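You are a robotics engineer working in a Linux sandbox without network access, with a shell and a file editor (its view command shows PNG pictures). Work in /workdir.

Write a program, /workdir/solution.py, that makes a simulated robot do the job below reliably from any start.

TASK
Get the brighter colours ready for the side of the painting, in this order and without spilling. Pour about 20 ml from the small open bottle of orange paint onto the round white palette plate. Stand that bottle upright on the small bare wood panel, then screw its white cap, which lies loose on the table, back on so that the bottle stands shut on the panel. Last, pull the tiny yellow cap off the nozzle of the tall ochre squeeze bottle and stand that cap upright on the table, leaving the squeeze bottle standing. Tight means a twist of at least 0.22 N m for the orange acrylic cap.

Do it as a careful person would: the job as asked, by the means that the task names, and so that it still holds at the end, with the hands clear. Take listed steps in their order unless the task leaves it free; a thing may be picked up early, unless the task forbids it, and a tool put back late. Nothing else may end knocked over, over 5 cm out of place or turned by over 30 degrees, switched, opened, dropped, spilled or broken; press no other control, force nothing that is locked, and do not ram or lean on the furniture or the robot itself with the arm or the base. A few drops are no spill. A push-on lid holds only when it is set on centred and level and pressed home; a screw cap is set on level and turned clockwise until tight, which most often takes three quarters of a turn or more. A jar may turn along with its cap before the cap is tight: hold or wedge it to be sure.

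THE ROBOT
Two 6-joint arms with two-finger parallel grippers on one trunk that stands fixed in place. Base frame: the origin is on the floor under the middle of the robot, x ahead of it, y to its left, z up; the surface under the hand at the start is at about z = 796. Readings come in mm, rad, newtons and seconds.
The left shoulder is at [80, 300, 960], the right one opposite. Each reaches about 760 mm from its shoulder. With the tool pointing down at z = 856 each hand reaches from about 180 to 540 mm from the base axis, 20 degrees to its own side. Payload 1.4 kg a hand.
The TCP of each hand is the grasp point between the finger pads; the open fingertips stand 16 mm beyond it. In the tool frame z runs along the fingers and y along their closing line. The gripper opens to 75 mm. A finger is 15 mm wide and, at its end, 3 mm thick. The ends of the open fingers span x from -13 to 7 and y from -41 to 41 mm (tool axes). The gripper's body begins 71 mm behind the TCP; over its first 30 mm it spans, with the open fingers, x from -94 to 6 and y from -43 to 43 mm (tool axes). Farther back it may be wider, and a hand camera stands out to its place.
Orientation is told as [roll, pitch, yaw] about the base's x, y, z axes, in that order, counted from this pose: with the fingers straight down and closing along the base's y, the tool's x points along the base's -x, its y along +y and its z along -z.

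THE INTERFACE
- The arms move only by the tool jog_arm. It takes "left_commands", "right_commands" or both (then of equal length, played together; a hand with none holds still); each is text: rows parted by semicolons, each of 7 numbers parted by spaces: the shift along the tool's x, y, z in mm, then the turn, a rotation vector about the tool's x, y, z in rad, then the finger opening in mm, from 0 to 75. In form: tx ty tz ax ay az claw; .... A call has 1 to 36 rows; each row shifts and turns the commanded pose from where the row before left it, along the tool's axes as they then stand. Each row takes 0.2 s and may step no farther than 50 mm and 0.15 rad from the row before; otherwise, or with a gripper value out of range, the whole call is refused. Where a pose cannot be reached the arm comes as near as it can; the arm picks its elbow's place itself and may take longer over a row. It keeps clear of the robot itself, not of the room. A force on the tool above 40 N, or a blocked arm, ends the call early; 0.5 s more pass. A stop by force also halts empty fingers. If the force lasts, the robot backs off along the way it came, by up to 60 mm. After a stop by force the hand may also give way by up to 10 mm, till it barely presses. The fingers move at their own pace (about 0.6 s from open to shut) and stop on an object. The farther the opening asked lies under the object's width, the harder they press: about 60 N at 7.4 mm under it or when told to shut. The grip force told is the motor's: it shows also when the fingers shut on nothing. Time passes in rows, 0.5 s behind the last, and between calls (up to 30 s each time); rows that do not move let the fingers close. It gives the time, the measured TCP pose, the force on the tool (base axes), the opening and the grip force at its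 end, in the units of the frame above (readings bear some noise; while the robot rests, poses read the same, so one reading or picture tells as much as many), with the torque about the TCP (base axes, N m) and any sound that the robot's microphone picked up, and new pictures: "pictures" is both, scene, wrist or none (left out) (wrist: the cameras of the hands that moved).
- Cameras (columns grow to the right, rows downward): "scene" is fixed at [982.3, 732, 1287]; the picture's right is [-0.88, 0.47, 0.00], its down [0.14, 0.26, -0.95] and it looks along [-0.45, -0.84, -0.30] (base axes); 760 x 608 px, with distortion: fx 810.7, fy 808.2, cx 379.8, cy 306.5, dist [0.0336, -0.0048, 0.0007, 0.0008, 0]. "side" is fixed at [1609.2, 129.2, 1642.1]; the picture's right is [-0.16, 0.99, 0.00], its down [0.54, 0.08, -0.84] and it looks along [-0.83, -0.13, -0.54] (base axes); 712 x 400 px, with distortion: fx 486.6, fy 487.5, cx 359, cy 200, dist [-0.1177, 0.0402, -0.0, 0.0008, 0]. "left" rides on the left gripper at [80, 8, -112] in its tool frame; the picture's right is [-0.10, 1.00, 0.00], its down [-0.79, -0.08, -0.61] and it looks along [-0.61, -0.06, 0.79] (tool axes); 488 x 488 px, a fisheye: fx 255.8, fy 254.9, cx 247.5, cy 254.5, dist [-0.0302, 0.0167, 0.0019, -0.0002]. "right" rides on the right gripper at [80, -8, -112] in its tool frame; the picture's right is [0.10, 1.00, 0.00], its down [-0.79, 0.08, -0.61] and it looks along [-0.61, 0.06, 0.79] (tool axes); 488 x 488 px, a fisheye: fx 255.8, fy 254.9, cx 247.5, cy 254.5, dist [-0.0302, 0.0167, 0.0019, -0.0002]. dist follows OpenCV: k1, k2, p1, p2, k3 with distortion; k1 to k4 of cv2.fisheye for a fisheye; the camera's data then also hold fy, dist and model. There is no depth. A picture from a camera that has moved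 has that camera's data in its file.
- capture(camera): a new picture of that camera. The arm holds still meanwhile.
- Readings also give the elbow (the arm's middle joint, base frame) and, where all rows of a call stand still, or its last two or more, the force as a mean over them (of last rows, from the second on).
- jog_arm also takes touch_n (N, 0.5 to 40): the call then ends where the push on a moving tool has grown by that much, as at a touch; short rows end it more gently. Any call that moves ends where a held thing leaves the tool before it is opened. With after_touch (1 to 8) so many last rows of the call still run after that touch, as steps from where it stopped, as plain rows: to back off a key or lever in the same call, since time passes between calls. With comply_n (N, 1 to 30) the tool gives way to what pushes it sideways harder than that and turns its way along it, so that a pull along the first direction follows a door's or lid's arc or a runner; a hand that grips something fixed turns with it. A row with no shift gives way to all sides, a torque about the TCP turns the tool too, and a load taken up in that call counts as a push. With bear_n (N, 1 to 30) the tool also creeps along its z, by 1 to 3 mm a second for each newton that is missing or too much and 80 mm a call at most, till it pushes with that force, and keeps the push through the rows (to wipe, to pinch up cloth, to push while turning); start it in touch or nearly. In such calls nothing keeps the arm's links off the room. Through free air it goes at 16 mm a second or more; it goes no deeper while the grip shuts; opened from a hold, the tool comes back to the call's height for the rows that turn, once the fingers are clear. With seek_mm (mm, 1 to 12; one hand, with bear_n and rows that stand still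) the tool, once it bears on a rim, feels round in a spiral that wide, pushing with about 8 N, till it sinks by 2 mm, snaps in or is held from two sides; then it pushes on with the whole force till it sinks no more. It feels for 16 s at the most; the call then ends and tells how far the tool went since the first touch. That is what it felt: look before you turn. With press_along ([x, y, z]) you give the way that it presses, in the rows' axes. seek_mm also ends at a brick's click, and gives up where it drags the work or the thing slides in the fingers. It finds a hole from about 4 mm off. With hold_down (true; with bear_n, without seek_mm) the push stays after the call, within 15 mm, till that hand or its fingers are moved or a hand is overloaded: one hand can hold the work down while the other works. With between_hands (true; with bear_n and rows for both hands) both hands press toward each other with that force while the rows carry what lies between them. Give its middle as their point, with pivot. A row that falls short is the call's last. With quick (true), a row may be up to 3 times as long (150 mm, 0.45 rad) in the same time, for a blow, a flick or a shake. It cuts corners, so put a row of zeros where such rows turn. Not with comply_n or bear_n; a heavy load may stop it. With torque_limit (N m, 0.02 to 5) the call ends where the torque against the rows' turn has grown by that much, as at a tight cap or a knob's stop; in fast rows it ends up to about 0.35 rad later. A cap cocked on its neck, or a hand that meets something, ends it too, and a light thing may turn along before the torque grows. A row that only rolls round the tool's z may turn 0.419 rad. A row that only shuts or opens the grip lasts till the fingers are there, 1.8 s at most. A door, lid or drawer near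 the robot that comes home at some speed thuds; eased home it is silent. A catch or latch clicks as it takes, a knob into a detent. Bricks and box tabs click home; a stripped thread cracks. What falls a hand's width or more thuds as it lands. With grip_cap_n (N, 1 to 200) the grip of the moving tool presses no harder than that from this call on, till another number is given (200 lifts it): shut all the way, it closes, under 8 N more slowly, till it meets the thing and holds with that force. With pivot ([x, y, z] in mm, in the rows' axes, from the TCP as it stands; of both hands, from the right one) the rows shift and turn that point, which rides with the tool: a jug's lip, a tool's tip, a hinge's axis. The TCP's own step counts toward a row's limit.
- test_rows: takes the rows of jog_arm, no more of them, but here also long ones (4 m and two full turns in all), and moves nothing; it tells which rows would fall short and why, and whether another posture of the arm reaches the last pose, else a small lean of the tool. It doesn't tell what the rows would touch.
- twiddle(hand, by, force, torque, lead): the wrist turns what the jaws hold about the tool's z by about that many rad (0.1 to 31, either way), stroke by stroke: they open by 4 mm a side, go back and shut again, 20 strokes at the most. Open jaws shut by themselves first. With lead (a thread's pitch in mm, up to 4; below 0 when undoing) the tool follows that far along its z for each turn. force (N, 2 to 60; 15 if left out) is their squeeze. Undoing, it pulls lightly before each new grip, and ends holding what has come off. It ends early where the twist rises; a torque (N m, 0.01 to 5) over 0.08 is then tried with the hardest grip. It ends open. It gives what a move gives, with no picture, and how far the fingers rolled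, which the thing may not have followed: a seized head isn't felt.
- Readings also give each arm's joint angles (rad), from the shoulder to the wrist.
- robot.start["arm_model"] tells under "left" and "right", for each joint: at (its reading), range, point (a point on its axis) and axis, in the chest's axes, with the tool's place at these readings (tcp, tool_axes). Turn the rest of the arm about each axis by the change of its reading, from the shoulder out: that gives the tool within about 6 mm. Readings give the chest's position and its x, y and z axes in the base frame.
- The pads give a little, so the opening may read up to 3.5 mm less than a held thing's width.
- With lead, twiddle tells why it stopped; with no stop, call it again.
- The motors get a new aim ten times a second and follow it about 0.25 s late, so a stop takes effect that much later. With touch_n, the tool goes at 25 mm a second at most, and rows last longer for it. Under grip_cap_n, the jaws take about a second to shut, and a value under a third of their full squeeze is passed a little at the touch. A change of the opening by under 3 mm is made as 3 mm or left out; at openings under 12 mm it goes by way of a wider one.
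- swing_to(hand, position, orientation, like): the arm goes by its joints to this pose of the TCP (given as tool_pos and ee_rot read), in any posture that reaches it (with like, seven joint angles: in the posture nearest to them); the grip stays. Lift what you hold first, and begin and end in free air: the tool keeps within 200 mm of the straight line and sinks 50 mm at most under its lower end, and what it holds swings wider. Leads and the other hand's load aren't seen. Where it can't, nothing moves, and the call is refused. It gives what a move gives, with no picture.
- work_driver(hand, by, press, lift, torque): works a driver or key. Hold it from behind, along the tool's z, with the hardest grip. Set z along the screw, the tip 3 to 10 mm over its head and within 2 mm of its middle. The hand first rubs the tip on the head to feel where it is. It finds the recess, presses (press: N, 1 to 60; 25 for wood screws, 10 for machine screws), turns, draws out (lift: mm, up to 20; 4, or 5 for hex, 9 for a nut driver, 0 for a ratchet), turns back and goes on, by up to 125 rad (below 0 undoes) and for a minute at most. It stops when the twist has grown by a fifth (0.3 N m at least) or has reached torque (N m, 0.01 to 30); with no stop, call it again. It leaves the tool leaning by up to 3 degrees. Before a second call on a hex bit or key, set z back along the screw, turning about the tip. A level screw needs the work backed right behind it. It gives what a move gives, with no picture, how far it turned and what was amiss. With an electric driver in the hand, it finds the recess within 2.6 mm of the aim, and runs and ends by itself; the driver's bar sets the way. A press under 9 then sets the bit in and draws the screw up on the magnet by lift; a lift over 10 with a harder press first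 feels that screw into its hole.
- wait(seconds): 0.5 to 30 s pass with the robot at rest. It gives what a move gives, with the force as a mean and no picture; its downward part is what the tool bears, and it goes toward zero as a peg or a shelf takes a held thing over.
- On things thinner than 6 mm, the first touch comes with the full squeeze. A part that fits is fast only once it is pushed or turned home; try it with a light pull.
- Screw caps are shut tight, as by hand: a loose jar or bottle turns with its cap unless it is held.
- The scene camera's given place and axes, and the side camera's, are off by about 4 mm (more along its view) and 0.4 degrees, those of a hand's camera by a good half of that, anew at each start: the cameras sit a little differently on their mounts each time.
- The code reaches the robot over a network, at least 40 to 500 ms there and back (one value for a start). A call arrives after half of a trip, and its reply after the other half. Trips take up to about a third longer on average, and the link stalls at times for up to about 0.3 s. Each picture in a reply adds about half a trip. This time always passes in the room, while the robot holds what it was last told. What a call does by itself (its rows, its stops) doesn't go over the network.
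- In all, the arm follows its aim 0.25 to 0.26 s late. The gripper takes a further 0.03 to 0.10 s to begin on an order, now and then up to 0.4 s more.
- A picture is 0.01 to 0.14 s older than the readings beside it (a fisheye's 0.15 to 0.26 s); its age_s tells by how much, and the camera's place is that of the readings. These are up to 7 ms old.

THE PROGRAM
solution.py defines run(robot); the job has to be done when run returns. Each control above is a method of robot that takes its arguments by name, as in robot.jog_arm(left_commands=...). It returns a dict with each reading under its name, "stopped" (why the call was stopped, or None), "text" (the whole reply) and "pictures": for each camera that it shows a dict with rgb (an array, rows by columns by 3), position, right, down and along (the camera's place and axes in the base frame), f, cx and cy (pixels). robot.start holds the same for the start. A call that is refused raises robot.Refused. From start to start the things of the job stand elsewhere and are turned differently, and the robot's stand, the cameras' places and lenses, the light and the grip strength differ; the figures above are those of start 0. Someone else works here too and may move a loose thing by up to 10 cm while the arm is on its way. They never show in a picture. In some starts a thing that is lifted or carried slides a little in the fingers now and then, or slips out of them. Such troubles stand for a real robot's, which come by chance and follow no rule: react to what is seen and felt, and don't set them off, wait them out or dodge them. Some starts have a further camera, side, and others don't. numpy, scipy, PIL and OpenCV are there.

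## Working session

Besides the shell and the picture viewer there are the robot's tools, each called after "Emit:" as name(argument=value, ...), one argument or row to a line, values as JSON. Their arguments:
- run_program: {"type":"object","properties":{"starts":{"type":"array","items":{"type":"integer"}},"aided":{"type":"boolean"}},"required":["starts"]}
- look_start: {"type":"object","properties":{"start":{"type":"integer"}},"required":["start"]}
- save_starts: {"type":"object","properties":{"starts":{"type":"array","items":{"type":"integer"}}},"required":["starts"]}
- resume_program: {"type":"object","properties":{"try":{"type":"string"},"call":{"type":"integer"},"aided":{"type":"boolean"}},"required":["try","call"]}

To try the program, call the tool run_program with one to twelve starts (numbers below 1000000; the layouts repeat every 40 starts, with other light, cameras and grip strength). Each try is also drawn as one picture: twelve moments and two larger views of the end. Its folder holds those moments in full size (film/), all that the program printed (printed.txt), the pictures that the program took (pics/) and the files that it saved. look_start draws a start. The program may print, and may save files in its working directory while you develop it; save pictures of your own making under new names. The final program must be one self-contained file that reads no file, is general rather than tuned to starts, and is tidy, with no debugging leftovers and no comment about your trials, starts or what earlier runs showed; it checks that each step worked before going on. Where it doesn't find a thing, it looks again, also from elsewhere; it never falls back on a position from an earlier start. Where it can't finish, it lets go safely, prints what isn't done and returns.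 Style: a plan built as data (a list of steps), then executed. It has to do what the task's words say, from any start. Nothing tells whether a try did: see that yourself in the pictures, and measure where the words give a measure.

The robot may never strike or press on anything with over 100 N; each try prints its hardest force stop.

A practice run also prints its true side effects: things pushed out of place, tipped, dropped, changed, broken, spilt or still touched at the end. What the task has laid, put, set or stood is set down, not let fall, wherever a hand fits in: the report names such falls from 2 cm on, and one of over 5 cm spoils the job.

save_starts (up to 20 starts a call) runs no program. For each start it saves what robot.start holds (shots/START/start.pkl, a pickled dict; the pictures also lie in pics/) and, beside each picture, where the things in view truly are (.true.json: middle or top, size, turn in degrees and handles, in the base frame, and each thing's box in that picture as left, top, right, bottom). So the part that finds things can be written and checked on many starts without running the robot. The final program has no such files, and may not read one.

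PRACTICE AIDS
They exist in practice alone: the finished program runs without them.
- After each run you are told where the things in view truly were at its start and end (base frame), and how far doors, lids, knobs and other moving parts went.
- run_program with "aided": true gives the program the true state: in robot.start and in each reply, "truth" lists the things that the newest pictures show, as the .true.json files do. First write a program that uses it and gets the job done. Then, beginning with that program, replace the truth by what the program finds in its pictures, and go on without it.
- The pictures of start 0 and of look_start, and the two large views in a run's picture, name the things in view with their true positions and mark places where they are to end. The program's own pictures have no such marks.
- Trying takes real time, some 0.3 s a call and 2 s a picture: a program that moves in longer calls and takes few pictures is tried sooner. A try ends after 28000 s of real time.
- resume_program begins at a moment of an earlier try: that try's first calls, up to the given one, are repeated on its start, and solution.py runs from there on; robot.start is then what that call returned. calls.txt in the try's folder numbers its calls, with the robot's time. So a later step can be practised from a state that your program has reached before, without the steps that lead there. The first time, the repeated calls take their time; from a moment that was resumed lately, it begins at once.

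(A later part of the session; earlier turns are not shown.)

```bash
cd /workdir && cat src/30_shapes.py src/40_belief.py
```

```text
# ---------------------------------------------------------------- the things' shapes

class Shape:
    """Something with an outline; its origin is its middle."""
    own = False
    turns = (0,)

    def probes(self, eye):
        """Points to sample for a quick match, with the eye in the x z plane: inside and outside."""
        points, outward, plain = self.outline(pose(), eye)
        pick = np.flatnonzero(~plain)
        pick = pick[np.argsort(np.arctan2(points[pick, 1], points[pick, 2] - points[pick, 0]))]
        pick = pick[::max(1, len(pick) // 32)]
        depth = np.clip(self.radius / 6, 1.5, 8) * outward[pick]
        return np.stack([points[pick] - depth, points[pick] + depth])

    def match(self, view, pixels):
        """How well each pair of probes suits the shape, from -1 to 1."""
        inside, outside = sample(view.like[self.colour], pixels)
        if self.colour != "white":
            return inside - outside
        step = np.subtract(*sample(view.logs, pixels))
        cooler = np.clip((step[..., 2] - step[..., 1]) / 0.05, -1, 1)
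        return inside * (ramp(step[..., 1], 0.02, 0.12) + cooler * outside) / 2


class Turned(Shape):
    """A solid of revolution about z, from its profile of (height, radius)."""

    def __init__(self, colour, profile, spacing, plain=()):
        self.colour, self.spacing, self.plain = colour, spacing, plain
        self.profile = np.array(profile, float)
        self.height, self.radius = self.profile.max(0)

    def radius_at(self, height):
        heights = self.profile[:, 0] + np.arange(len(self.profile)) * 1e-4
        return np.interp(height, heights, self.profile[:, 1], left=-1, right=-1)

    def outline(self, place, eye):
        """Points on the outline seen from eye, their outward normals, and which lack the colour."""
        axis = place[:3, 2]
        foot = place[:3, 3] - axis * self.height / 2
        eye_height = (eye - foot) @ axis
        toward = unit(eye - foot - eye_height * axis)
        distance = (eye - foot) @ toward
        rows = []
        for (low, r0), (high, r1) in zip(self.profile[:-1], self.profile[1:]):
            if high - low < 1.5:
                continue
            flare = (r1 - r0) / (high - low)
            spacing = self.spacing / (2 if r0 < 0.7 * self.radius else 1)
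            count = max(1, round(np.hypot(high - low, r1 - r0) / spacing))
            for share in (np.arange(count) + 0.5) / count:
                height, radius = low + share * (high - low), r0 + share * (r1 - r0)
                cosine = (radius + flare * (eye_height - height)) / (distance + 1e-9)
                if abs(cosine) < 1:
                    rows += [(height, radius, side * np.arccos(cosine), flare, 0) for side in (-1, 1)]
        for height, radius in self.profile:
            count = max(12, int(8 * radius / self.spacing))
            rows += [(height, radius, (k + 0.5) * 2 * np.pi / count, 0, 1) for k in range(count)]
        height, radius, angle, flare, ring = np.array(rows).T
        radial = np.cos(angle)[:, None] * toward + np.sin(angle)[:, None] * np.cross(axis, toward)
        points = foot + height[:, None] * axis + radius[:, None] * radial
        across = np.cross(points - eye, np.cross(axis, radial))
        across *= np.sign((across * radial).sum(1))[:, None]
        outward = unit(np.where(ring[:, None] > 0, across, radial - flare[:, None] * axis))

        depths = np.linspace(-1, 1, 81)
        depths *= np.abs(depths) * self.radius * 3
        free = np.ones(len(points), bool)
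        for gap in np.array([1, 4]) * max(0.15, self.radius * 0.006):
            beside = points + gap * outward
            line = (beside - foot)[:, None] + depths[:, None] * unit(beside - eye)[:, None]
            along = line @ axis
            off = np.sqrt(np.maximum((line * line).sum(-1) - along * along, 0))
            free &= ~(off < self.radius_at(along)).any(1)
        free |= self.creases(height, eye_height)
        plain = np.zeros(len(points), bool)
        for low, high in self.plain:
            plain |= (height > low) & (height <= high)
        return points[free], outward[free], plain[free]

    def creases(self, height, eye_height):
        """Which rim points show as edges though they lie within the outline."""
        return False

    def hull(self, place):
        ring = np.array([level(heading) for heading in range(0, 360, 20)])
        return carry(place, np.vstack([radius * ring + (height - self.height / 2) * UP
                                       for height, radius in self.profile]))


class Lid(Turned):
    """A white cap: an even, bright, cool disc over a darker wall, on a pale ground."""

    def creases(self, height, eye_height):
        return (height == self.height) & (eye_height > 2 * self.height)

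    def probes(self, eye):
        ring = np.array([level(heading) for heading in range(15, 360, 30)])
        top = UP * self.height / 2
        wall = np.array([level(heading) for heading in np.linspace(-50, 50, 12)])
        return np.stack([top + 0.75 * self.radius * ring, top + 1.25 * self.radius * ring,
                         self.radius * wall - top / 3, 2.3 * self.radius * ring - top])

    def match(self, view, pixels):
        disc, beside, wall, ground = sample(view.logs, pixels)
        step = disc - beside
        brighter = band(step[..., 1], -0.02, 0.08, 0.8, 1.2)
        cooler = np.clip((disc - ground) @ [0, -20, 20], -1, 1)
        shaded = ramp(np.median(ground[..., 1], 1, keepdims=True) - wall[..., 1], -0.05, 0.1)
        uneven = np.abs(disc[..., 1] - np.median(disc[..., 1], 1, keepdims=True))
        dark = ramp(disc[..., 1] - ground[..., 1], 0.6, 1)
        white = sample(view.like["white"], pixels[0])
        return white * (brighter + cooler + shaded) / 3 - np.minimum(3 * uneven, 1) - dark / 2


def polyline(corners, spacing):
    """Evenly spread points along a chain of corners, and the chain's direction at each."""
    points, tangents = [], []
    for a, b in zip(corners[:-1], corners[1:]):
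        count = max(1, round(np.linalg.norm(b - a) / spacing))
        points += [a + (b - a) * (k + 0.5) / count for k in range(count)]
        tangents += [unit(b - a)] * count
    return np.array(points), np.array(tangents)


class Board(Shape):
    """A flat rectangular board."""
    turns = range(0, 180, 10)

    def __init__(self, colour, width, length, height):
        self.colour, self.height, self.radius = colour, height, min(width, length) / 2
        signs = np.array([(1, 1, 1), (-1, 1, 1), (-1, -1, 1), (1, -1, 1), (1, 1, 1)])
        self.corners = signs * [width / 2, length / 2, height / 2]

    def outline(self, place, eye):
        points, tangents = polyline(carry(place, self.corners), 6)
        outward = np.cross(tangents, place[:3, 2])
        facing = ((eye - points) * outward).sum(1) > 0
        return points - facing[:, None] * self.height * place[:3, 2], outward, np.zeros_like(facing)

    def probes(self, eye):
        return super().probes(UP * 1e3)


class Fingers(Shape):
    """The ends of the two fingers as their own hand's camera sees them; the origin is the TCP."""
    own, colour = True, "black"
    EDGE = np.array([(-28.8, 0, -19), (-5.8, 0, 15.1), (5.2, 0, 16.2),
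                     (5.6, 3.4, 15.6), (6.2, 6.8, -11.6), (6.7, 19, -41.6)], float)

    def __init__(self, opening):
        self.opening = opening

    def outline(self, place, eye):
        points, outward = [], []
        for side in (1, -1):
            corners = carry(place, (self.EDGE + [0, self.opening / 2, 0]) * [1, side, 1])
            along, tangents = polyline(corners, 2)
            points.append(along)
            outward.append(side * unit(np.cross(tangents, along - eye)))
        points = np.vstack(points)
        return points, np.vstack(outward), np.zeros(len(points), bool)

    def hulls(self, place):
        """Convex point sets that cover the fingers and the gripper's body."""
        tip = np.vstack([self.EDGE[:5], (6, 0, -12)])
        root = np.vstack([self.EDGE[[0, 4]], (-25, 0, -12), (6, 0, -12), (6, 0, -60),
                          (6, 27, -58), (6, 27, -68), (-60, 0, -62)])
        sets = [(part + [0, self.opening / 2, 0]) * [1, side, 1]
                for part in (tip, root) for side in (1, -1)]
        sets.append([(7, y, z) for y in (-50, -25, 0, 25, 50) for z in (-65, -96)])
        sets.append([(-20, y, z) for y in (-30, 30) for z in (-90, -130, -180)])
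        return [carry(place, points) for points in sets]


BOTTLE = Turned("orange", [(0, 21), (4, 23.8), (92, 23.8), (96.5, 22.3), (114.5, 13.3), (114.5, 14.7),
                           (116.7, 14.7), (116.7, 11.8), (133, 11.8)],
                4, plain=[(13, 40), (56, 80), (113, 117)])
SQUEEZE_PROFILE = [(0, 29.6), (3.2, 31.5), (144, 31.5), (154.5, 26.3), (158.6, 23.2), (165.5, 13),
                   (165.5, 14.5), (179.2, 14.5), (179.2, 9), (183.9, 8), (188, 4.9), (199.5, 3.3)]
SQUEEZE = Turned("ochre", SQUEEZE_PROFILE + [(199.5, 4.3), (210.3, 4.4)], 6, plain=[(158, 178)])
CAP = Lid("white", [(0, 15), (16, 15)], 2.5)
TIP = Turned("ochre", [(0, 4.3), (10.8, 4.4)], 1)
PLATE = Turned("white", [(0, 122.5), (3, 122.5)], 12)
ROLL = Turned("white", [(0, 40), (279, 40)], 9)
PAIL = Turned("blue", [(0, 72), (112, 88)], 9, plain=[(105, 112)])
PANEL = Board("wood", 127, 152, 9)


def likeness(view, shape, places):
    """For a shape standing at each place (x, y, z, turn): how well it matches the picture."""
    scores = np.zeros(len(places))
    toward = view.eye - places[:, :3]
    distance = np.linalg.norm(toward, axis=1)
    heading = places[:, 3] if len(shape.turns) > 1 else np.arctan2(toward[:, 1], toward[:, 0])
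    groups = np.round(7 * np.arcsin(toward[:, 2] / distance)) + 100 * np.round(2 * np.log(distance))
    for group in np.unique(groups):
        index = np.flatnonzero(groups == group)
        probes = shape.probes(np.array([np.hypot(*toward[index, :2].T).mean(), 0, toward[index, 2].mean()]))
        turn = rot(-heading[index, None] * UP)
        pixels = view.pixel(places[index, None, :3] + probes[:, None] @ turn)
        seen = sample(view.clear, pixels[:2]).prod(0)
        scores[index] = (shape.match(view, pixels) * seen).sum(1) / np.maximum(seen.sum(1), 0.7 * seen.shape[1] + 1)
    return scores


def search(view, shape, floor, centre, radius, tries=4):
    """Fits of a shape that stands at height floor near centre, as (merit, fit), the best first."""
    steps = np.arange(-radius, radius, np.clip(shape.radius / 5, 2, 10))
    x, y, turn = (v.ravel() for v in np.meshgrid(centre[0] + steps, centre[1] + steps, np.radians(shape.turns)))
    places = np.column_stack([x, y, 0 * x + floor + shape.height / 2, turn])
    size = view.focal[0] * shape.radius / np.linalg.norm(places[:, :3] - view.eye, axis=1)
    usable = (np.abs(view.pixel(places[:, :3]) - view.centre) < view.centre + size[:, None]).all(1)
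    usable &= (size > 5) & (size < view.focal[0]) & (np.hypot(x - centre[0], y - centre[1]) < radius)
    places, found = places[usable], []
    scores = likeness(view, shape, places)
    for _ in range(tries):
        if not len(scores) or scores.max() < 0.1:
            break
        best = scores.argmax()
        guess = pose(places[best, :3], rot(places[best, 3] * UP))
        fit = fit_outline(view, shape, guess, spread([25, 25, 8], [1, 1, 10]), 4)
        if fit:
            found.append((scores[best] + fit.share, fit))
        scores[np.linalg.norm(places[:, :3] - places[best, :3], axis=1) < min(2 * shape.radius, 50)] = -1
    return sorted(found, key=lambda entry: -entry[0])


# ---------------------------------------------------------------- what is known

# floor: the height that the shape stands at; proof: the evidence needed to count it as found;
# bulk: upright cylinders (radius, top above the table) that the arms keep clear of.
Kind = namedtuple("Kind", "shape floor proof bulk")
THINGS = {
    "bottle": Kind(BOTTLE, PAINTING_Z, 0.6, [(24, 110), (15, 142)]),
    "squeeze": Kind(SQUEEZE, TABLE_Z, 0.6, [(32, 155), (15, 180), (6, 211)]),
    "plate": Kind(PLATE, TABLE_Z + 26, 0.6, [(122, 33)]),
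    "panel": Kind(PANEL, TABLE_Z, 0.65, []),
    "pail": Kind(PAIL, TABLE_Z, 0.6, [(92, 210)]),
    "roll": Kind(ROLL, TABLE_Z, 0.9, [(58, 280)]),
    "cap": Kind(CAP, TABLE_Z, 0.8, [(15, 16)]),
    "tip": Kind(TIP, TABLE_Z, 0.8, [(5, 11)]),
}
WORK_MIDDLE, WORK_RADIUS = (600, -200), 480
WOBBLE = spread(1.5, 0.45)


class Belief:
    """A Kalman filter whose state is made of named parts of six numbers each."""

    def __init__(self):
        self.slots, self.state, self.cov = {}, np.zeros(0), np.zeros((0, 0))
        self.base, self.holder, self.joints, self.watchers = {}, {}, {}, {}
        for hand in HANDS:
            self.restart(hand + " joints", np.radians([0.8, 0.6, 0.8, 2.0, 2.0, 3.0]))
            self.restart(hand + " wobble", WOBBLE)
            self.restart(hand + " camera", spread(2.5, 0.3))
        for camera in ("scene", "side"):
            self.restart(camera + " camera", spread([4, 4, 8], 0.4))

    def restart(self, name, sigma):
        if name not in self.slots:
            self.slots[name] = slice(len(self.state), len(self.state) + 6)
            self.state, self.cov = np.pad(self.state, (0, 6)), np.pad(self.cov, (0, 6))
        slot = self.slots[name]
        self.state[slot] = self.cov[slot] = self.cov[:, slot] = 0
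        self.loosen(name, sigma)

    def loosen(self, name, sigma):
        self.cov[self.slots[name], self.slots[name]] += np.diag(np.square(sigma))

    def part(self, name):
        return self.state[self.slots[name]]

    def doubt(self, name):
        """The standard deviation of a thing's position along its least certain direction."""
        slot = self.slots[name]
        return np.sqrt(np.linalg.eigvalsh(self.cov[slot, slot][:3, :3]).max())

    def moved(self, hand, joints):
        """Take in new joint readings: what was learnt of the wobble fades with the way gone."""
        kept = np.exp(-np.linalg.norm(joints - self.joints.get(hand, joints)) / 0.8)
        slot = self.slots[hand + " wobble"]
        self.state[slot] *= kept
        self.cov[slot] *= kept
        self.cov[:, slot] *= kept
        self.loosen(hand + " wobble", WOBBLE * np.sqrt(1 - kept ** 2))
        self.joints[hand] = joints

    def tool(self, hand):
        """The true pose of a hand's TCP."""
        posed = forward(hand, self.joints[hand] + self.part(hand + " joints"))
        return posed @ nudge(pose(), self.part(hand + " wobble"))

    def readings_for(self, hand, tools):
        """The joint readings at which the TCP truly has these poses, and their margins."""
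        joints, margin = solve(hand, tools @ inverse(nudge(pose(), self.part(hand + " wobble"))))
        joints = joints - self.part(hand + " joints")
        return joints, np.minimum(margin + 0.05, np.minimum(joints - JOINT_LOW, JOINT_HIGH - joints).min(-1))

    def camera(self, view):
        mounted = view.told @ nudge(pose(), self.part(view.name + " camera"))
        if view.name not in HANDS:
            return mounted
        return self.tool(view.name) @ inverse(forward(view.name, self.joints[view.name])) @ mounted

    def put(self, name, place, sigma, holder=None):
        """Start a thing anew at a pose, standing free or riding with a hand."""
        self.base[name] = inverse(self.tool(holder)) @ place if holder else place
        self.holder[name], self.watchers[name] = holder, set()
        self.restart(name, sigma)

    def in_hand(self, name):
        return nudge(self.base[name], self.part(name))

    def place(self, name):
        if name == "room":
            return pose()
        if name in HANDS:
            return self.tool(name)
        holder = self.holder[name]
        return self.tool(holder) @ self.in_hand(name) if holder else self.in_hand(name)

    def at(self, name):
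        return self.place(name)[:3, 3]

    def slopes(self, function, names):
        """A function of the state, and its derivatives by the parts with these names."""
        value = function()
        jacobian = np.zeros((len(value), len(self.state)))
        for part, slot in self.slots.items():
            if part.split()[0] in names:
                for k in range(slot.start, slot.stop):
                    self.state[k] += 1e-4
                    jacobian[:, k] = (function() - value) / 1e-4
                    self.state[k] -= 1e-4
        return value, jacobian

    def seen(self, view, name):
        """The pose that a thing should seem to have, given the pose that the view assumes."""
        return view.pose @ inverse(self.camera(view)) @ self.place(name)

    def expect(self, view, name):
        """That pose, and the standard deviations of its six numbers."""
        guess = self.seen(view, name)
        _, jacobian = self.slopes(lambda: difference(self.seen(view, name), guess),
                                  (view.name, name, self.holder.get(name)))
        return guess, np.sqrt(np.diag(jacobian @ self.cov @ jacobian.T))

    def fuse(self, view, name, fit, floor, gate=25.0):
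        """Take in a fit unless it contradicts what is known; floor adds to its covariance."""
        miss, jacobian = self.slopes(lambda: difference(self.seen(view, name), fit.pose),
                                     (view.name, name, self.holder.get(name)))
        weight = inverse(jacobian @ self.cov @ jacobian.T + inverse(fit.information) + floor)
        if miss @ weight @ miss > gate:
            return False
        if view.name not in HANDS:
            if view.name in self.watchers[name]:      # a fixed camera only repeats its errors
                return True
            self.watchers[name].add(view.name)
        gain = self.cov @ jacobian.T @ weight
        self.state -= gain @ miss
        self.cov -= gain @ jacobian @ self.cov
        self.cov = (self.cov + self.cov.T) / 2
        view.pose = self.camera(view)
        return True


def fit_floor(view, fit, shape):
    """The covariance that an outline fit has on top of its own."""
    sight = fit.pose[:3, 3] - view.eye
    pixel = np.linalg.norm(sight) / view.focal[0]
    floor = np.diag(spread(0.2 + 0.3 * pixel, 1.5) ** 2)
    floor[:3, :3] += np.outer(sight, sight) * (0.004 + 0.35 * pixel / shape.radius) ** 2
    return floor


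Sighting = namedtuple("Sighting", "view weight fit cov")


def agreeing(sightings, first):
    """The weightiest sighting of each view that may be of the same thing as the first."""
    chosen = {id(first.view): first}
    for other in sorted(sightings, key=lambda sighting: -sighting.weight):
        gap = other.fit.pose[:3, 3] - first.fit.pose[:3, 3]
        if gap @ np.linalg.solve(other.cov + first.cov, gap) < 9:
            chosen.setdefault(id(other.view), other)
    return list(chosen.values())


class Sight:
    """Turns pictures into knowledge."""

    def __init__(self, belief):
        self.belief, self.sure = belief, set()
        self.sightings = {name: [] for name in THINGS}

    def plain_view(self, name, picture, opening=None):
        """A view with the best known pose, and without the camera's own hand."""
        view = View(name, picture)
        view.pose = self.belief.camera(view)
        if name in HANDS:
            for points in Fingers(opening).hulls(self.belief.tool(name)):
                view.hide(points)
        return view

    def open_view(self, name, picture, opening=None):
        """A view whose pose, for a hand's camera, is first refined by the fingers and the room."""
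        belief, view = self.belief, self.plain_view(name, picture, opening)
        if name not in HANDS:
            return view
        if opening > OPEN - 1:
            guess, sigma = belief.expect(view, name)
            fit = fit_outline(view, Fingers(opening), guess, spread(4, 0.3), 2 + 1.5 * sigma[:3].max())
            if fit and fit.share > 0.8:
                belief.fuse(view, name, fit, np.diag(spread(0.6, 1) ** 2))
        sigma = belief.expect(view, "room")[1][3:]
        fit = fit_room(view, min(2 + 3 * np.degrees(sigma.max()), 11))
        if fit and fit.count >= 20:
            belief.fuse(view, "room", fit, np.diag(spread(1, 0.2) ** 2), 16)
        return view

    def shaded(self, view, name):
        """The view without the parts where other known things stand in front of a thing."""
        belief, view = self.belief, copy(view)
        view.clear, view.pose = view.clear.copy(), belief.camera(view)
        for other in self.sure & {"bottle", "squeeze"} - {name}:
            nearer = (np.linalg.norm(belief.at(other)[:2] - view.eye[:2])
                      < np.linalg.norm(belief.at(name)[:2] - view.eye[:2]))
            if nearer or name in ("panel", "plate"):
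                view.hide(THINGS[other].shape.hull(belief.place(other)))
        return view

    def track(self, view, name, shape=None, least=0.65):
        """Fit a thing where it is thought to be; tell whether it is there."""
        shape, view = shape or THINGS[name].shape, self.shaded(view, name)
        guess, sigma = self.belief.expect(view, name)
        pixel = np.linalg.norm(guess[:3, 3] - view.eye) / view.focal[0]
        reach = np.clip(1.5 + sigma[:3].max() / pixel, 2, 8)
        fit = fit_outline(view, shape, guess, 3 * sigma + spread(2, 1), reach)
        return bool(fit and fit.share >= least
                    and self.belief.fuse(view, name, fit, fit_floor(view, fit, shape)))

    def notice(self, view, name):
        """Find a standing thing where it was, else anywhere; tell whether the view shows it."""
        kind, sightings = THINGS[name], self.sightings[name]
        if name in self.sure and self.track(view, name):
            sightings.clear()
            return True
        view.pose = self.belief.camera(view)
        for merit, fit in search(view, kind.shape, kind.floor, WORK_MIDDLE, WORK_RADIUS):
            sight = fit.pose[:3, 3] - view.eye
            if merit > 0.9 and abs(fit.pose[2, 3] - kind.floor - kind.shape.height / 2) < 30:
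                cov = np.outer(sight, sight) * 0.04 ** 2 + np.eye(3) * (4 + 0.01 * np.linalg.norm(sight)) ** 2
                sightings.append(Sighting(view, merit - 0.9, fit, cov))
        groups = [agreeing(sightings, sighting) for sighting in sightings]
        best = max(groups, key=lambda group: sum(one.weight for one in group), default=[])
        proven = sum(one.weight for one in best) >= kind.proof and any(one.view is view for one in best)
        if proven or best and name not in self.sure:
            weights = [inverse(one.cov) * one.weight for one in best]
            middle = np.linalg.solve(sum(weights), sum(w @ one.fit.pose[:3, 3] for w, one in zip(weights, best)))
            axes = max(best, key=lambda one: one.weight).fit.pose[:3, :3]
            place = pose([*middle[:2], kind.floor + kind.shape.height / 2],
                         rot(UP * np.arctan2(axes[1, 0], axes[0, 0])))
            self.belief.put(name, place, spread([20, 20, 1.5], [2, 2, 5] if name == "plate" else [0.2, 0.2, 5]))
        if proven:
            self.sure.add(name)
            sightings.clear()
            self.track(view, name)
        return proven
```

```bash
cd /workdir && cat src/50_arm.py src/60_job.py
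```

```text
# ---------------------------------------------------------------- moving an arm

FRICTION = np.radians([0.22, 0.12, 0.1, 0.25, 0.32, 0.35])   # how far a joint trails its command,
FRICTION_GAIN = np.radians([0, 1.3, 1.6, 2.5, 0, 0]) / 1e3   # and how much more for each mm of lever
STIFFNESS = np.array([80, 80, 50, 10, 10, 10]) * 1e3         # N mm for each rad
LOAD_POINT = pose([30, 0, 8])
ROW_SHIFT, ROW_TURN, CALL_ROWS = 45.0, 0.14, 36


def steps_between(a, b, shift, turn):
    change = difference(b, a)
    return max(1, int(np.ceil(max(np.linalg.norm(change[:3]) / shift, np.linalg.norm(change[3:]) / turn))))


def trace(poses, shift, turn):
    """Poses along the straight ways through the given ones, the first left out."""
    return np.concatenate([between(a, b, steps_between(a, b, shift, turn))
                           for a, b in zip(poses[:-1], poses[1:])])


class Arm:
    """One soft arm: brings its TCP to true poses by making up for friction, load and offsets."""

    def __init__(self, robot, hand, belief):
        self.robot, self.hand, self.belief = robot, hand, belief
        self.opening, self.load, self.drag = OPEN, 0.0, np.zeros(6)
        self.command = read_pose(robot.start, hand)
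        self.read(robot.start)

    def read(self, reply):
        self.reply, self.gap = reply, reply[self.hand + "_finger_gap"]
        self.joints = solve(self.hand, read_pose(reply, self.hand))[0]
        self.belief.moved(self.hand, self.joints)

    @property
    def tool(self):
        return self.belief.tool(self.hand)

    def lead(self, joints, load):
        """By how much the joints' commands must lead them, against friction and a load."""
        heights = (forward(self.hand, joints + 1e-4 * np.eye(7, 6)) @ LOAD_POINT)[:, 2, 3]
        levers = (heights[:6] - heights[6]) / 1e-4
        return (FRICTION + FRICTION_GAIN * np.abs(levers)) * self.drag + load * levers / STIFFNESS

    def send(self, commands, rest=0, **options):
        """Command these poses, then rest for some rows; return why the arm stopped, or None."""
        commands = trace([self.command, *commands], ROW_SHIFT, ROW_TURN)
        commands = list(commands) + [commands[-1]] * rest
        for first in range(0, len(commands), CALL_ROWS):
            rows = []
            for command in commands[first:first + CALL_ROWS]:
                step = difference(inverse(self.command) @ command, pose())
                rows.append(" ".join(f"{value:.5f}" for value in [*step, self.opening]))
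                self.command = command
            self.read(self.robot.jog_arm(**{self.hand + "_commands": "; ".join(rows)}, **options))
            if self.reply["stopped"]:
                self.command = forward(self.hand, self.joints)
                return self.reply["stopped"]
        return None

    def follow(self, tools, load=None, **options):
        """Go through true poses, one a row, while the load in newtons changes to a new one."""
        load = self.load if load is None else load
        before = self.joints
        strain = solve(self.hand, self.command)[0] - before - self.lead(before, self.load)
        commands = []
        for joints, weight in zip(self.belief.readings_for(self.hand, np.array(tools))[0],
                                  np.linspace(self.load, load, len(tools) + 1)[1:]):
            self.drag = np.clip(self.drag + (joints - before) / 0.002, -1, 1)
            strain *= np.exp(-np.linalg.norm(joints - before) / 0.4)
            commands.append(forward(self.hand, joints + self.lead(joints, weight) + strain))
            before = joints
        self.load = load
        return self.send(commands, **options)

    def go(self, *goals, pace=25.0, **options):
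        """Go straight to each goal in turn, by pace mm a row."""
        stopped = self.follow(trace([self.tool, *goals], pace, pace / 250), **options)
        if stopped:
            raise Failed(f"the {self.hand} arm was stopped: {stopped}")

    def off(self, goal):
        """How far the TCP is from a goal, in mm, with each degree of turn counted as one."""
        change = difference(goal, self.tool)
        return max(np.linalg.norm(change[:3]), np.degrees(np.linalg.norm(change[3:])))

    def settle(self, goal, within=1.5, tries=4):
        for _ in range(tries):
            if self.off(goal) > within:
                self.go(goal, pace=10)

    def grip(self, opening, force=200):
        self.opening = opening
        self.send([self.command], rest=4, grip_cap_n=force)


# ---------------------------------------------------------------- keeping clear

class Space:
    """Measures the room round an arm and finds ways through it."""

    def __init__(self, belief, arms):
        self.belief, self.arms = belief, arms
        self.random = np.random.default_rng(0)

    def spheres(self, hand, tools, joints, opening):
        """Spheres round an arm, its hand and what that carries."""
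        belief, own = self.belief, [hand_spheres(opening)]
        for name in belief.base:
            if belief.holder[name] == hand:
                shape = THINGS[name].shape
                reach = max(shape.height / 2 - 0.8 * shape.radius, 0)
                centres = carry(belief.in_hand(name), np.linspace(-reach, reach, 5)[:, None] * UP)
                own.append(np.column_stack([centres, np.full(5, shape.radius)]))
        own = np.vstack(own)
        centres = tools[..., None, :3, 3] + own[:, :3] @ np.swapaxes(tools[..., :3, :3], -1, -2)
        own = np.concatenate([centres, 0 * centres[..., :1] + own[:, 3:]], -1)
        return np.concatenate([arm_spheres(hand, joints), own], -2)

    def room(self, hand, tools, opening=None, ignore=()):
        """The least clearance at each tool pose; nearness to a joint's limit counts too."""
        belief = self.belief
        joints, margin = belief.readings_for(hand, tools)
        spheres = self.spheres(hand, tools, joints + belief.part(hand + " joints"),
                               opening or self.arms[hand].gap)
        centres, radii = spheres[..., :3], spheres[..., 3]
        gaps = np.full(radii.shape, 200.0) if "table" in ignore else centres[..., 2] - PANEL_Z
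        for name in belief.base:
            if name not in ignore and not belief.holder[name]:
                away = np.linalg.norm(centres[..., :2] - belief.at(name)[:2], axis=-1)
                for radius, top in THINGS[name].bulk:
                    out = away - radius - min(belief.doubt(name), 20)
                    up = centres[..., 2] - TABLE_Z - top
                    gaps = np.minimum(gaps, np.where((out > 0) & (up > 0), np.hypot(out, up), np.maximum(out, up)))
        for other, arm in self.arms.items():
            if other != hand and other not in ignore:
                for *centre, radius in self.spheres(other, arm.tool, solve(other, arm.tool)[0], arm.gap):
                    gaps = np.minimum(gaps, np.linalg.norm(centres - centre, axis=-1) - radius)
        gaps[..., 3:] = np.minimum(gaps[..., 3:], np.maximum(centres[..., 3:, 0] - 130, centres[..., 3:, 2] - 1050))
        return np.minimum((gaps - radii).min(-1), (margin - 0.03) * 400)

    def route(self, hand, goal, ignore=(), wanted=30.0):
        """Poses to go through to a goal. A load keeps the lean that it has at the two ends."""
        start = self.arms[hand].tool
        ends = np.array([start, goal])
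        at_ends = np.minimum(self.room(hand, ends, ignore=ignore), wanted) - 3

        def spare(ways):
            """For each straight way, by how much its clearance exceeds what it has to have."""
            tools = np.array([between(a, b, 16) for a, b in ways])
            gone = np.linalg.norm(tools[:, :, None, :3, 3] - ends[:, :3, 3], axis=-1)
            needed = np.minimum((at_ends + 0.2 * np.maximum(gone - 15, 0)).min(-1), wanted)
            return (self.room(hand, tools, ignore=ignore) - needed).min(1)

        options = [(spare([ends])[0], [])]
        if options[0][0] < 0:
            vias = between(start, goal, 11)[self.random.integers(0, 11, 500)]
            vias[:, :3, 3] += self.random.normal([-20, 0, 60], [80, 70, 60], (500, 3))
            vias[:, :3, :3] = rot(self.random.normal(0, 0.3, (500, 1)) * UP) @ vias[:, :3, :3]
            vias = vias[self.room(hand, vias, ignore=ignore) > wanted]
            length = np.linalg.norm(vias[:, None, :3, 3] - ends[:, :3, 3], axis=-1).sum(1)
            vias = vias[np.argsort(length)[:90]]
            if len(vias):
                out, home = spare([(start, via) for via in vias]), spare([(via, goal) for via in vias])
                options += [(min(out[k], home[k]), [via]) for k, via in enumerate(vias)]
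                if max(option[0] for option in options) < 0:
                    pairs = [(i, k) for i in np.argsort(-np.minimum(out, 0), kind="stable")[:10]
                             for k in np.argsort(-np.minimum(home, 0), kind="stable")[:10]]
                    across = spare([vias[[i, k]] for i, k in pairs])
                    options += [(min(out[i], middle, home[k]), [vias[i], vias[k]])
                                for (i, k), middle in zip(pairs, across)]
        margin, vias = max(options, key=lambda option: min(option[0], 0))
        if margin < -0.7 * wanted:
            raise Failed(f"no clear way for the {hand} arm")
        return [*vias, goal]


# ---------------------------------------------------------------- the robot at work

# Poses from which the right hand's camera overlooks the table: position, heading, dip.
LOOKOUTS = [((400, -270, 1080), 0, 60), ((420, -130, 1060), -25, 50), ((440, -340, 1060), 15, 72),
            ((470, -170, 1080), -50, 55), ((380, -100, 1080), 20, 60), ((520, -180, 1100), -20, 45),
            ((350, -200, 1100), -30, 70)]


class Job:
    """The robot, what it knows, and the moves and looks that all steps share."""

    def __init__(self, robot):
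        self.robot, self.belief = robot, Belief()
        self.sight = Sight(self.belief)
        self.arms = {hand: Arm(robot, hand, self.belief) for hand in HANDS}
        self.left, self.right = self.arms["left"], self.arms["right"]
        self.space = Space(self.belief, self.arms)
        self.fixed = [name for name in ("scene", "side") if name in robot.start["pictures"]]

    def look(self, camera):
        picture = self.robot.capture(camera=camera)["pictures"][camera]
        return self.sight.open_view(camera, picture, self.arms[camera].gap if camera in HANDS else None)

    def standing(self, *names):
        return [name for name in names if not self.belief.holder.get(name)]

    def travel(self, arm, goal, ignore=(), pace=25.0):
        """Go to a goal round all things, after a look whether the bottles stand where they did."""
        view = self.look("scene")
        for name in self.standing("bottle", "squeeze"):
            self.sight.notice(view, name)
        arm.go(*self.space.route(arm.hand, goal, ignore), pace=pace)

    def lookouts(self):
        """Go to each free lookout in turn and give the view from there."""
        for position, heading, dip in LOOKOUTS:
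            tool = pose(position, aim(heading, dip))
            if self.space.room("right", tool) > 35:
                self.travel(self.right, tool)
                yield self.look("right")

    def is_there(self, name, position):
        """Whether one of the cameras sees a thing at about this position."""
        seen = any(self.sight.notice(self.look(camera), name) for camera in ["right", *self.fixed])
        return seen and np.linalg.norm(self.belief.at(name) - position) < 15

    def find(self, name):
        """Make sure where a thing is: from here, else from the lookouts."""
        for camera in ["right", *self.fixed]:
            if self.sight.notice(self.look(camera), name):
                return
        if not any(self.sight.notice(view, name) for view in self.lookouts()):
            raise Failed(f"the {name} was not found")

    def merits(self, arm, ways, enough=40, **rules):
        """For ways (lists of tool poses): their room up to enough, and a bit for ease of reach."""
        margin = self.belief.readings_for(arm.hand, ways)[1].min(1)
        room, reached = margin * 400 - 100, margin > 0
        if reached.any():
            room[reached] = self.space.room(arm.hand, ways[reached], **rules).min(1)
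        return np.minimum(room, enough) + 0.05 * np.minimum(room, 100) + 10 * np.minimum(margin, 0.4)

    def best(self, arm, ways, costs, purpose, **rules):
        """The index of the way with most merit after its cost."""
        merits = self.merits(arm, np.array(ways), **rules)
        index = np.argmax(merits - costs)
        if merits[index] < -5:
            raise Failed(f"there is no room to {purpose}")
        return index

    def approach(self, arm, name, way, within):
        """Go along the poses that way() gives for a thing, with a look at each.

        If the thing is gone from its place, back out and return False.
        """
        passed = []
        for stage in range(len(way())):
            arm.go(way()[stage], pace=12)
            for _ in range(3):
                before = self.belief.at(name)
                there = self.sight.notice(self.look(arm.hand), name)
                if not there or np.linalg.norm(self.belief.at(name) - before) > 15:
                    if passed:
                        arm.go(*passed[::-1], pace=12)
                    return False
                if stage < len(way()) - 1 or arm.off(way()[stage]) < within:
                    break
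                arm.settle(way()[stage], within / 2)
            passed.append(arm.tool)
        return True

    def holds(self, name):
        return self.right.gap > 1.3 * THINGS[name].shape.radius

    def check_hold(self, name):
        """See how a carried thing now sits in the right hand; give the view."""
        if not self.holds(name):
            raise Failed(f"the {name} slipped out of the fingers")
        view = self.look("right")
        for sigma in (spread(0.5, 0.5), spread([4, 0.5, 4], [1, 5, 1]), spread([8, 0.5, 8], [2, 12, 2])):
            self.belief.loosen(name, sigma)
            if self.sight.track(view, name):
                break
        return view

    def release(self, arm, name, floor, opening):
        """Open the fingers round a thing that stands at height floor."""
        arm.grip(opening, 20)
        middle = self.belief.at(name) * [1, 1, 0] + (floor + THINGS[name].shape.height / 2) * UP
        self.belief.put(name, pose(middle), spread([4, 4, 1.5], 0.3))


def survey(job):
    """Find all things, and calibrate the right arm on the way."""
    names = [name for name in THINGS if name != "tip"]
    views = [job.sight.open_view(camera, job.robot.start["pictures"][camera], OPEN)
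             for camera in [*job.fixed, *HANDS]]
    for view in views:
        if view.name != "left":
            for name in names:
                if view.name == "right" or name != "cap":
                    job.sight.notice(view, name)
    job.right.go(shifted(job.right.tool, 90 * UP - 20 * level(0)))
    for count, view in enumerate(job.lookouts(), 1):
        for name in names:
            job.sight.notice(view, name)
        if count >= 3 and job.sight.sure >= set(names):
            break
    missing = {"bottle", "squeeze", "plate", "panel", "cap"} - job.sight.sure
    if missing:
        raise Failed("not found: " + ", ".join(sorted(missing)))
```

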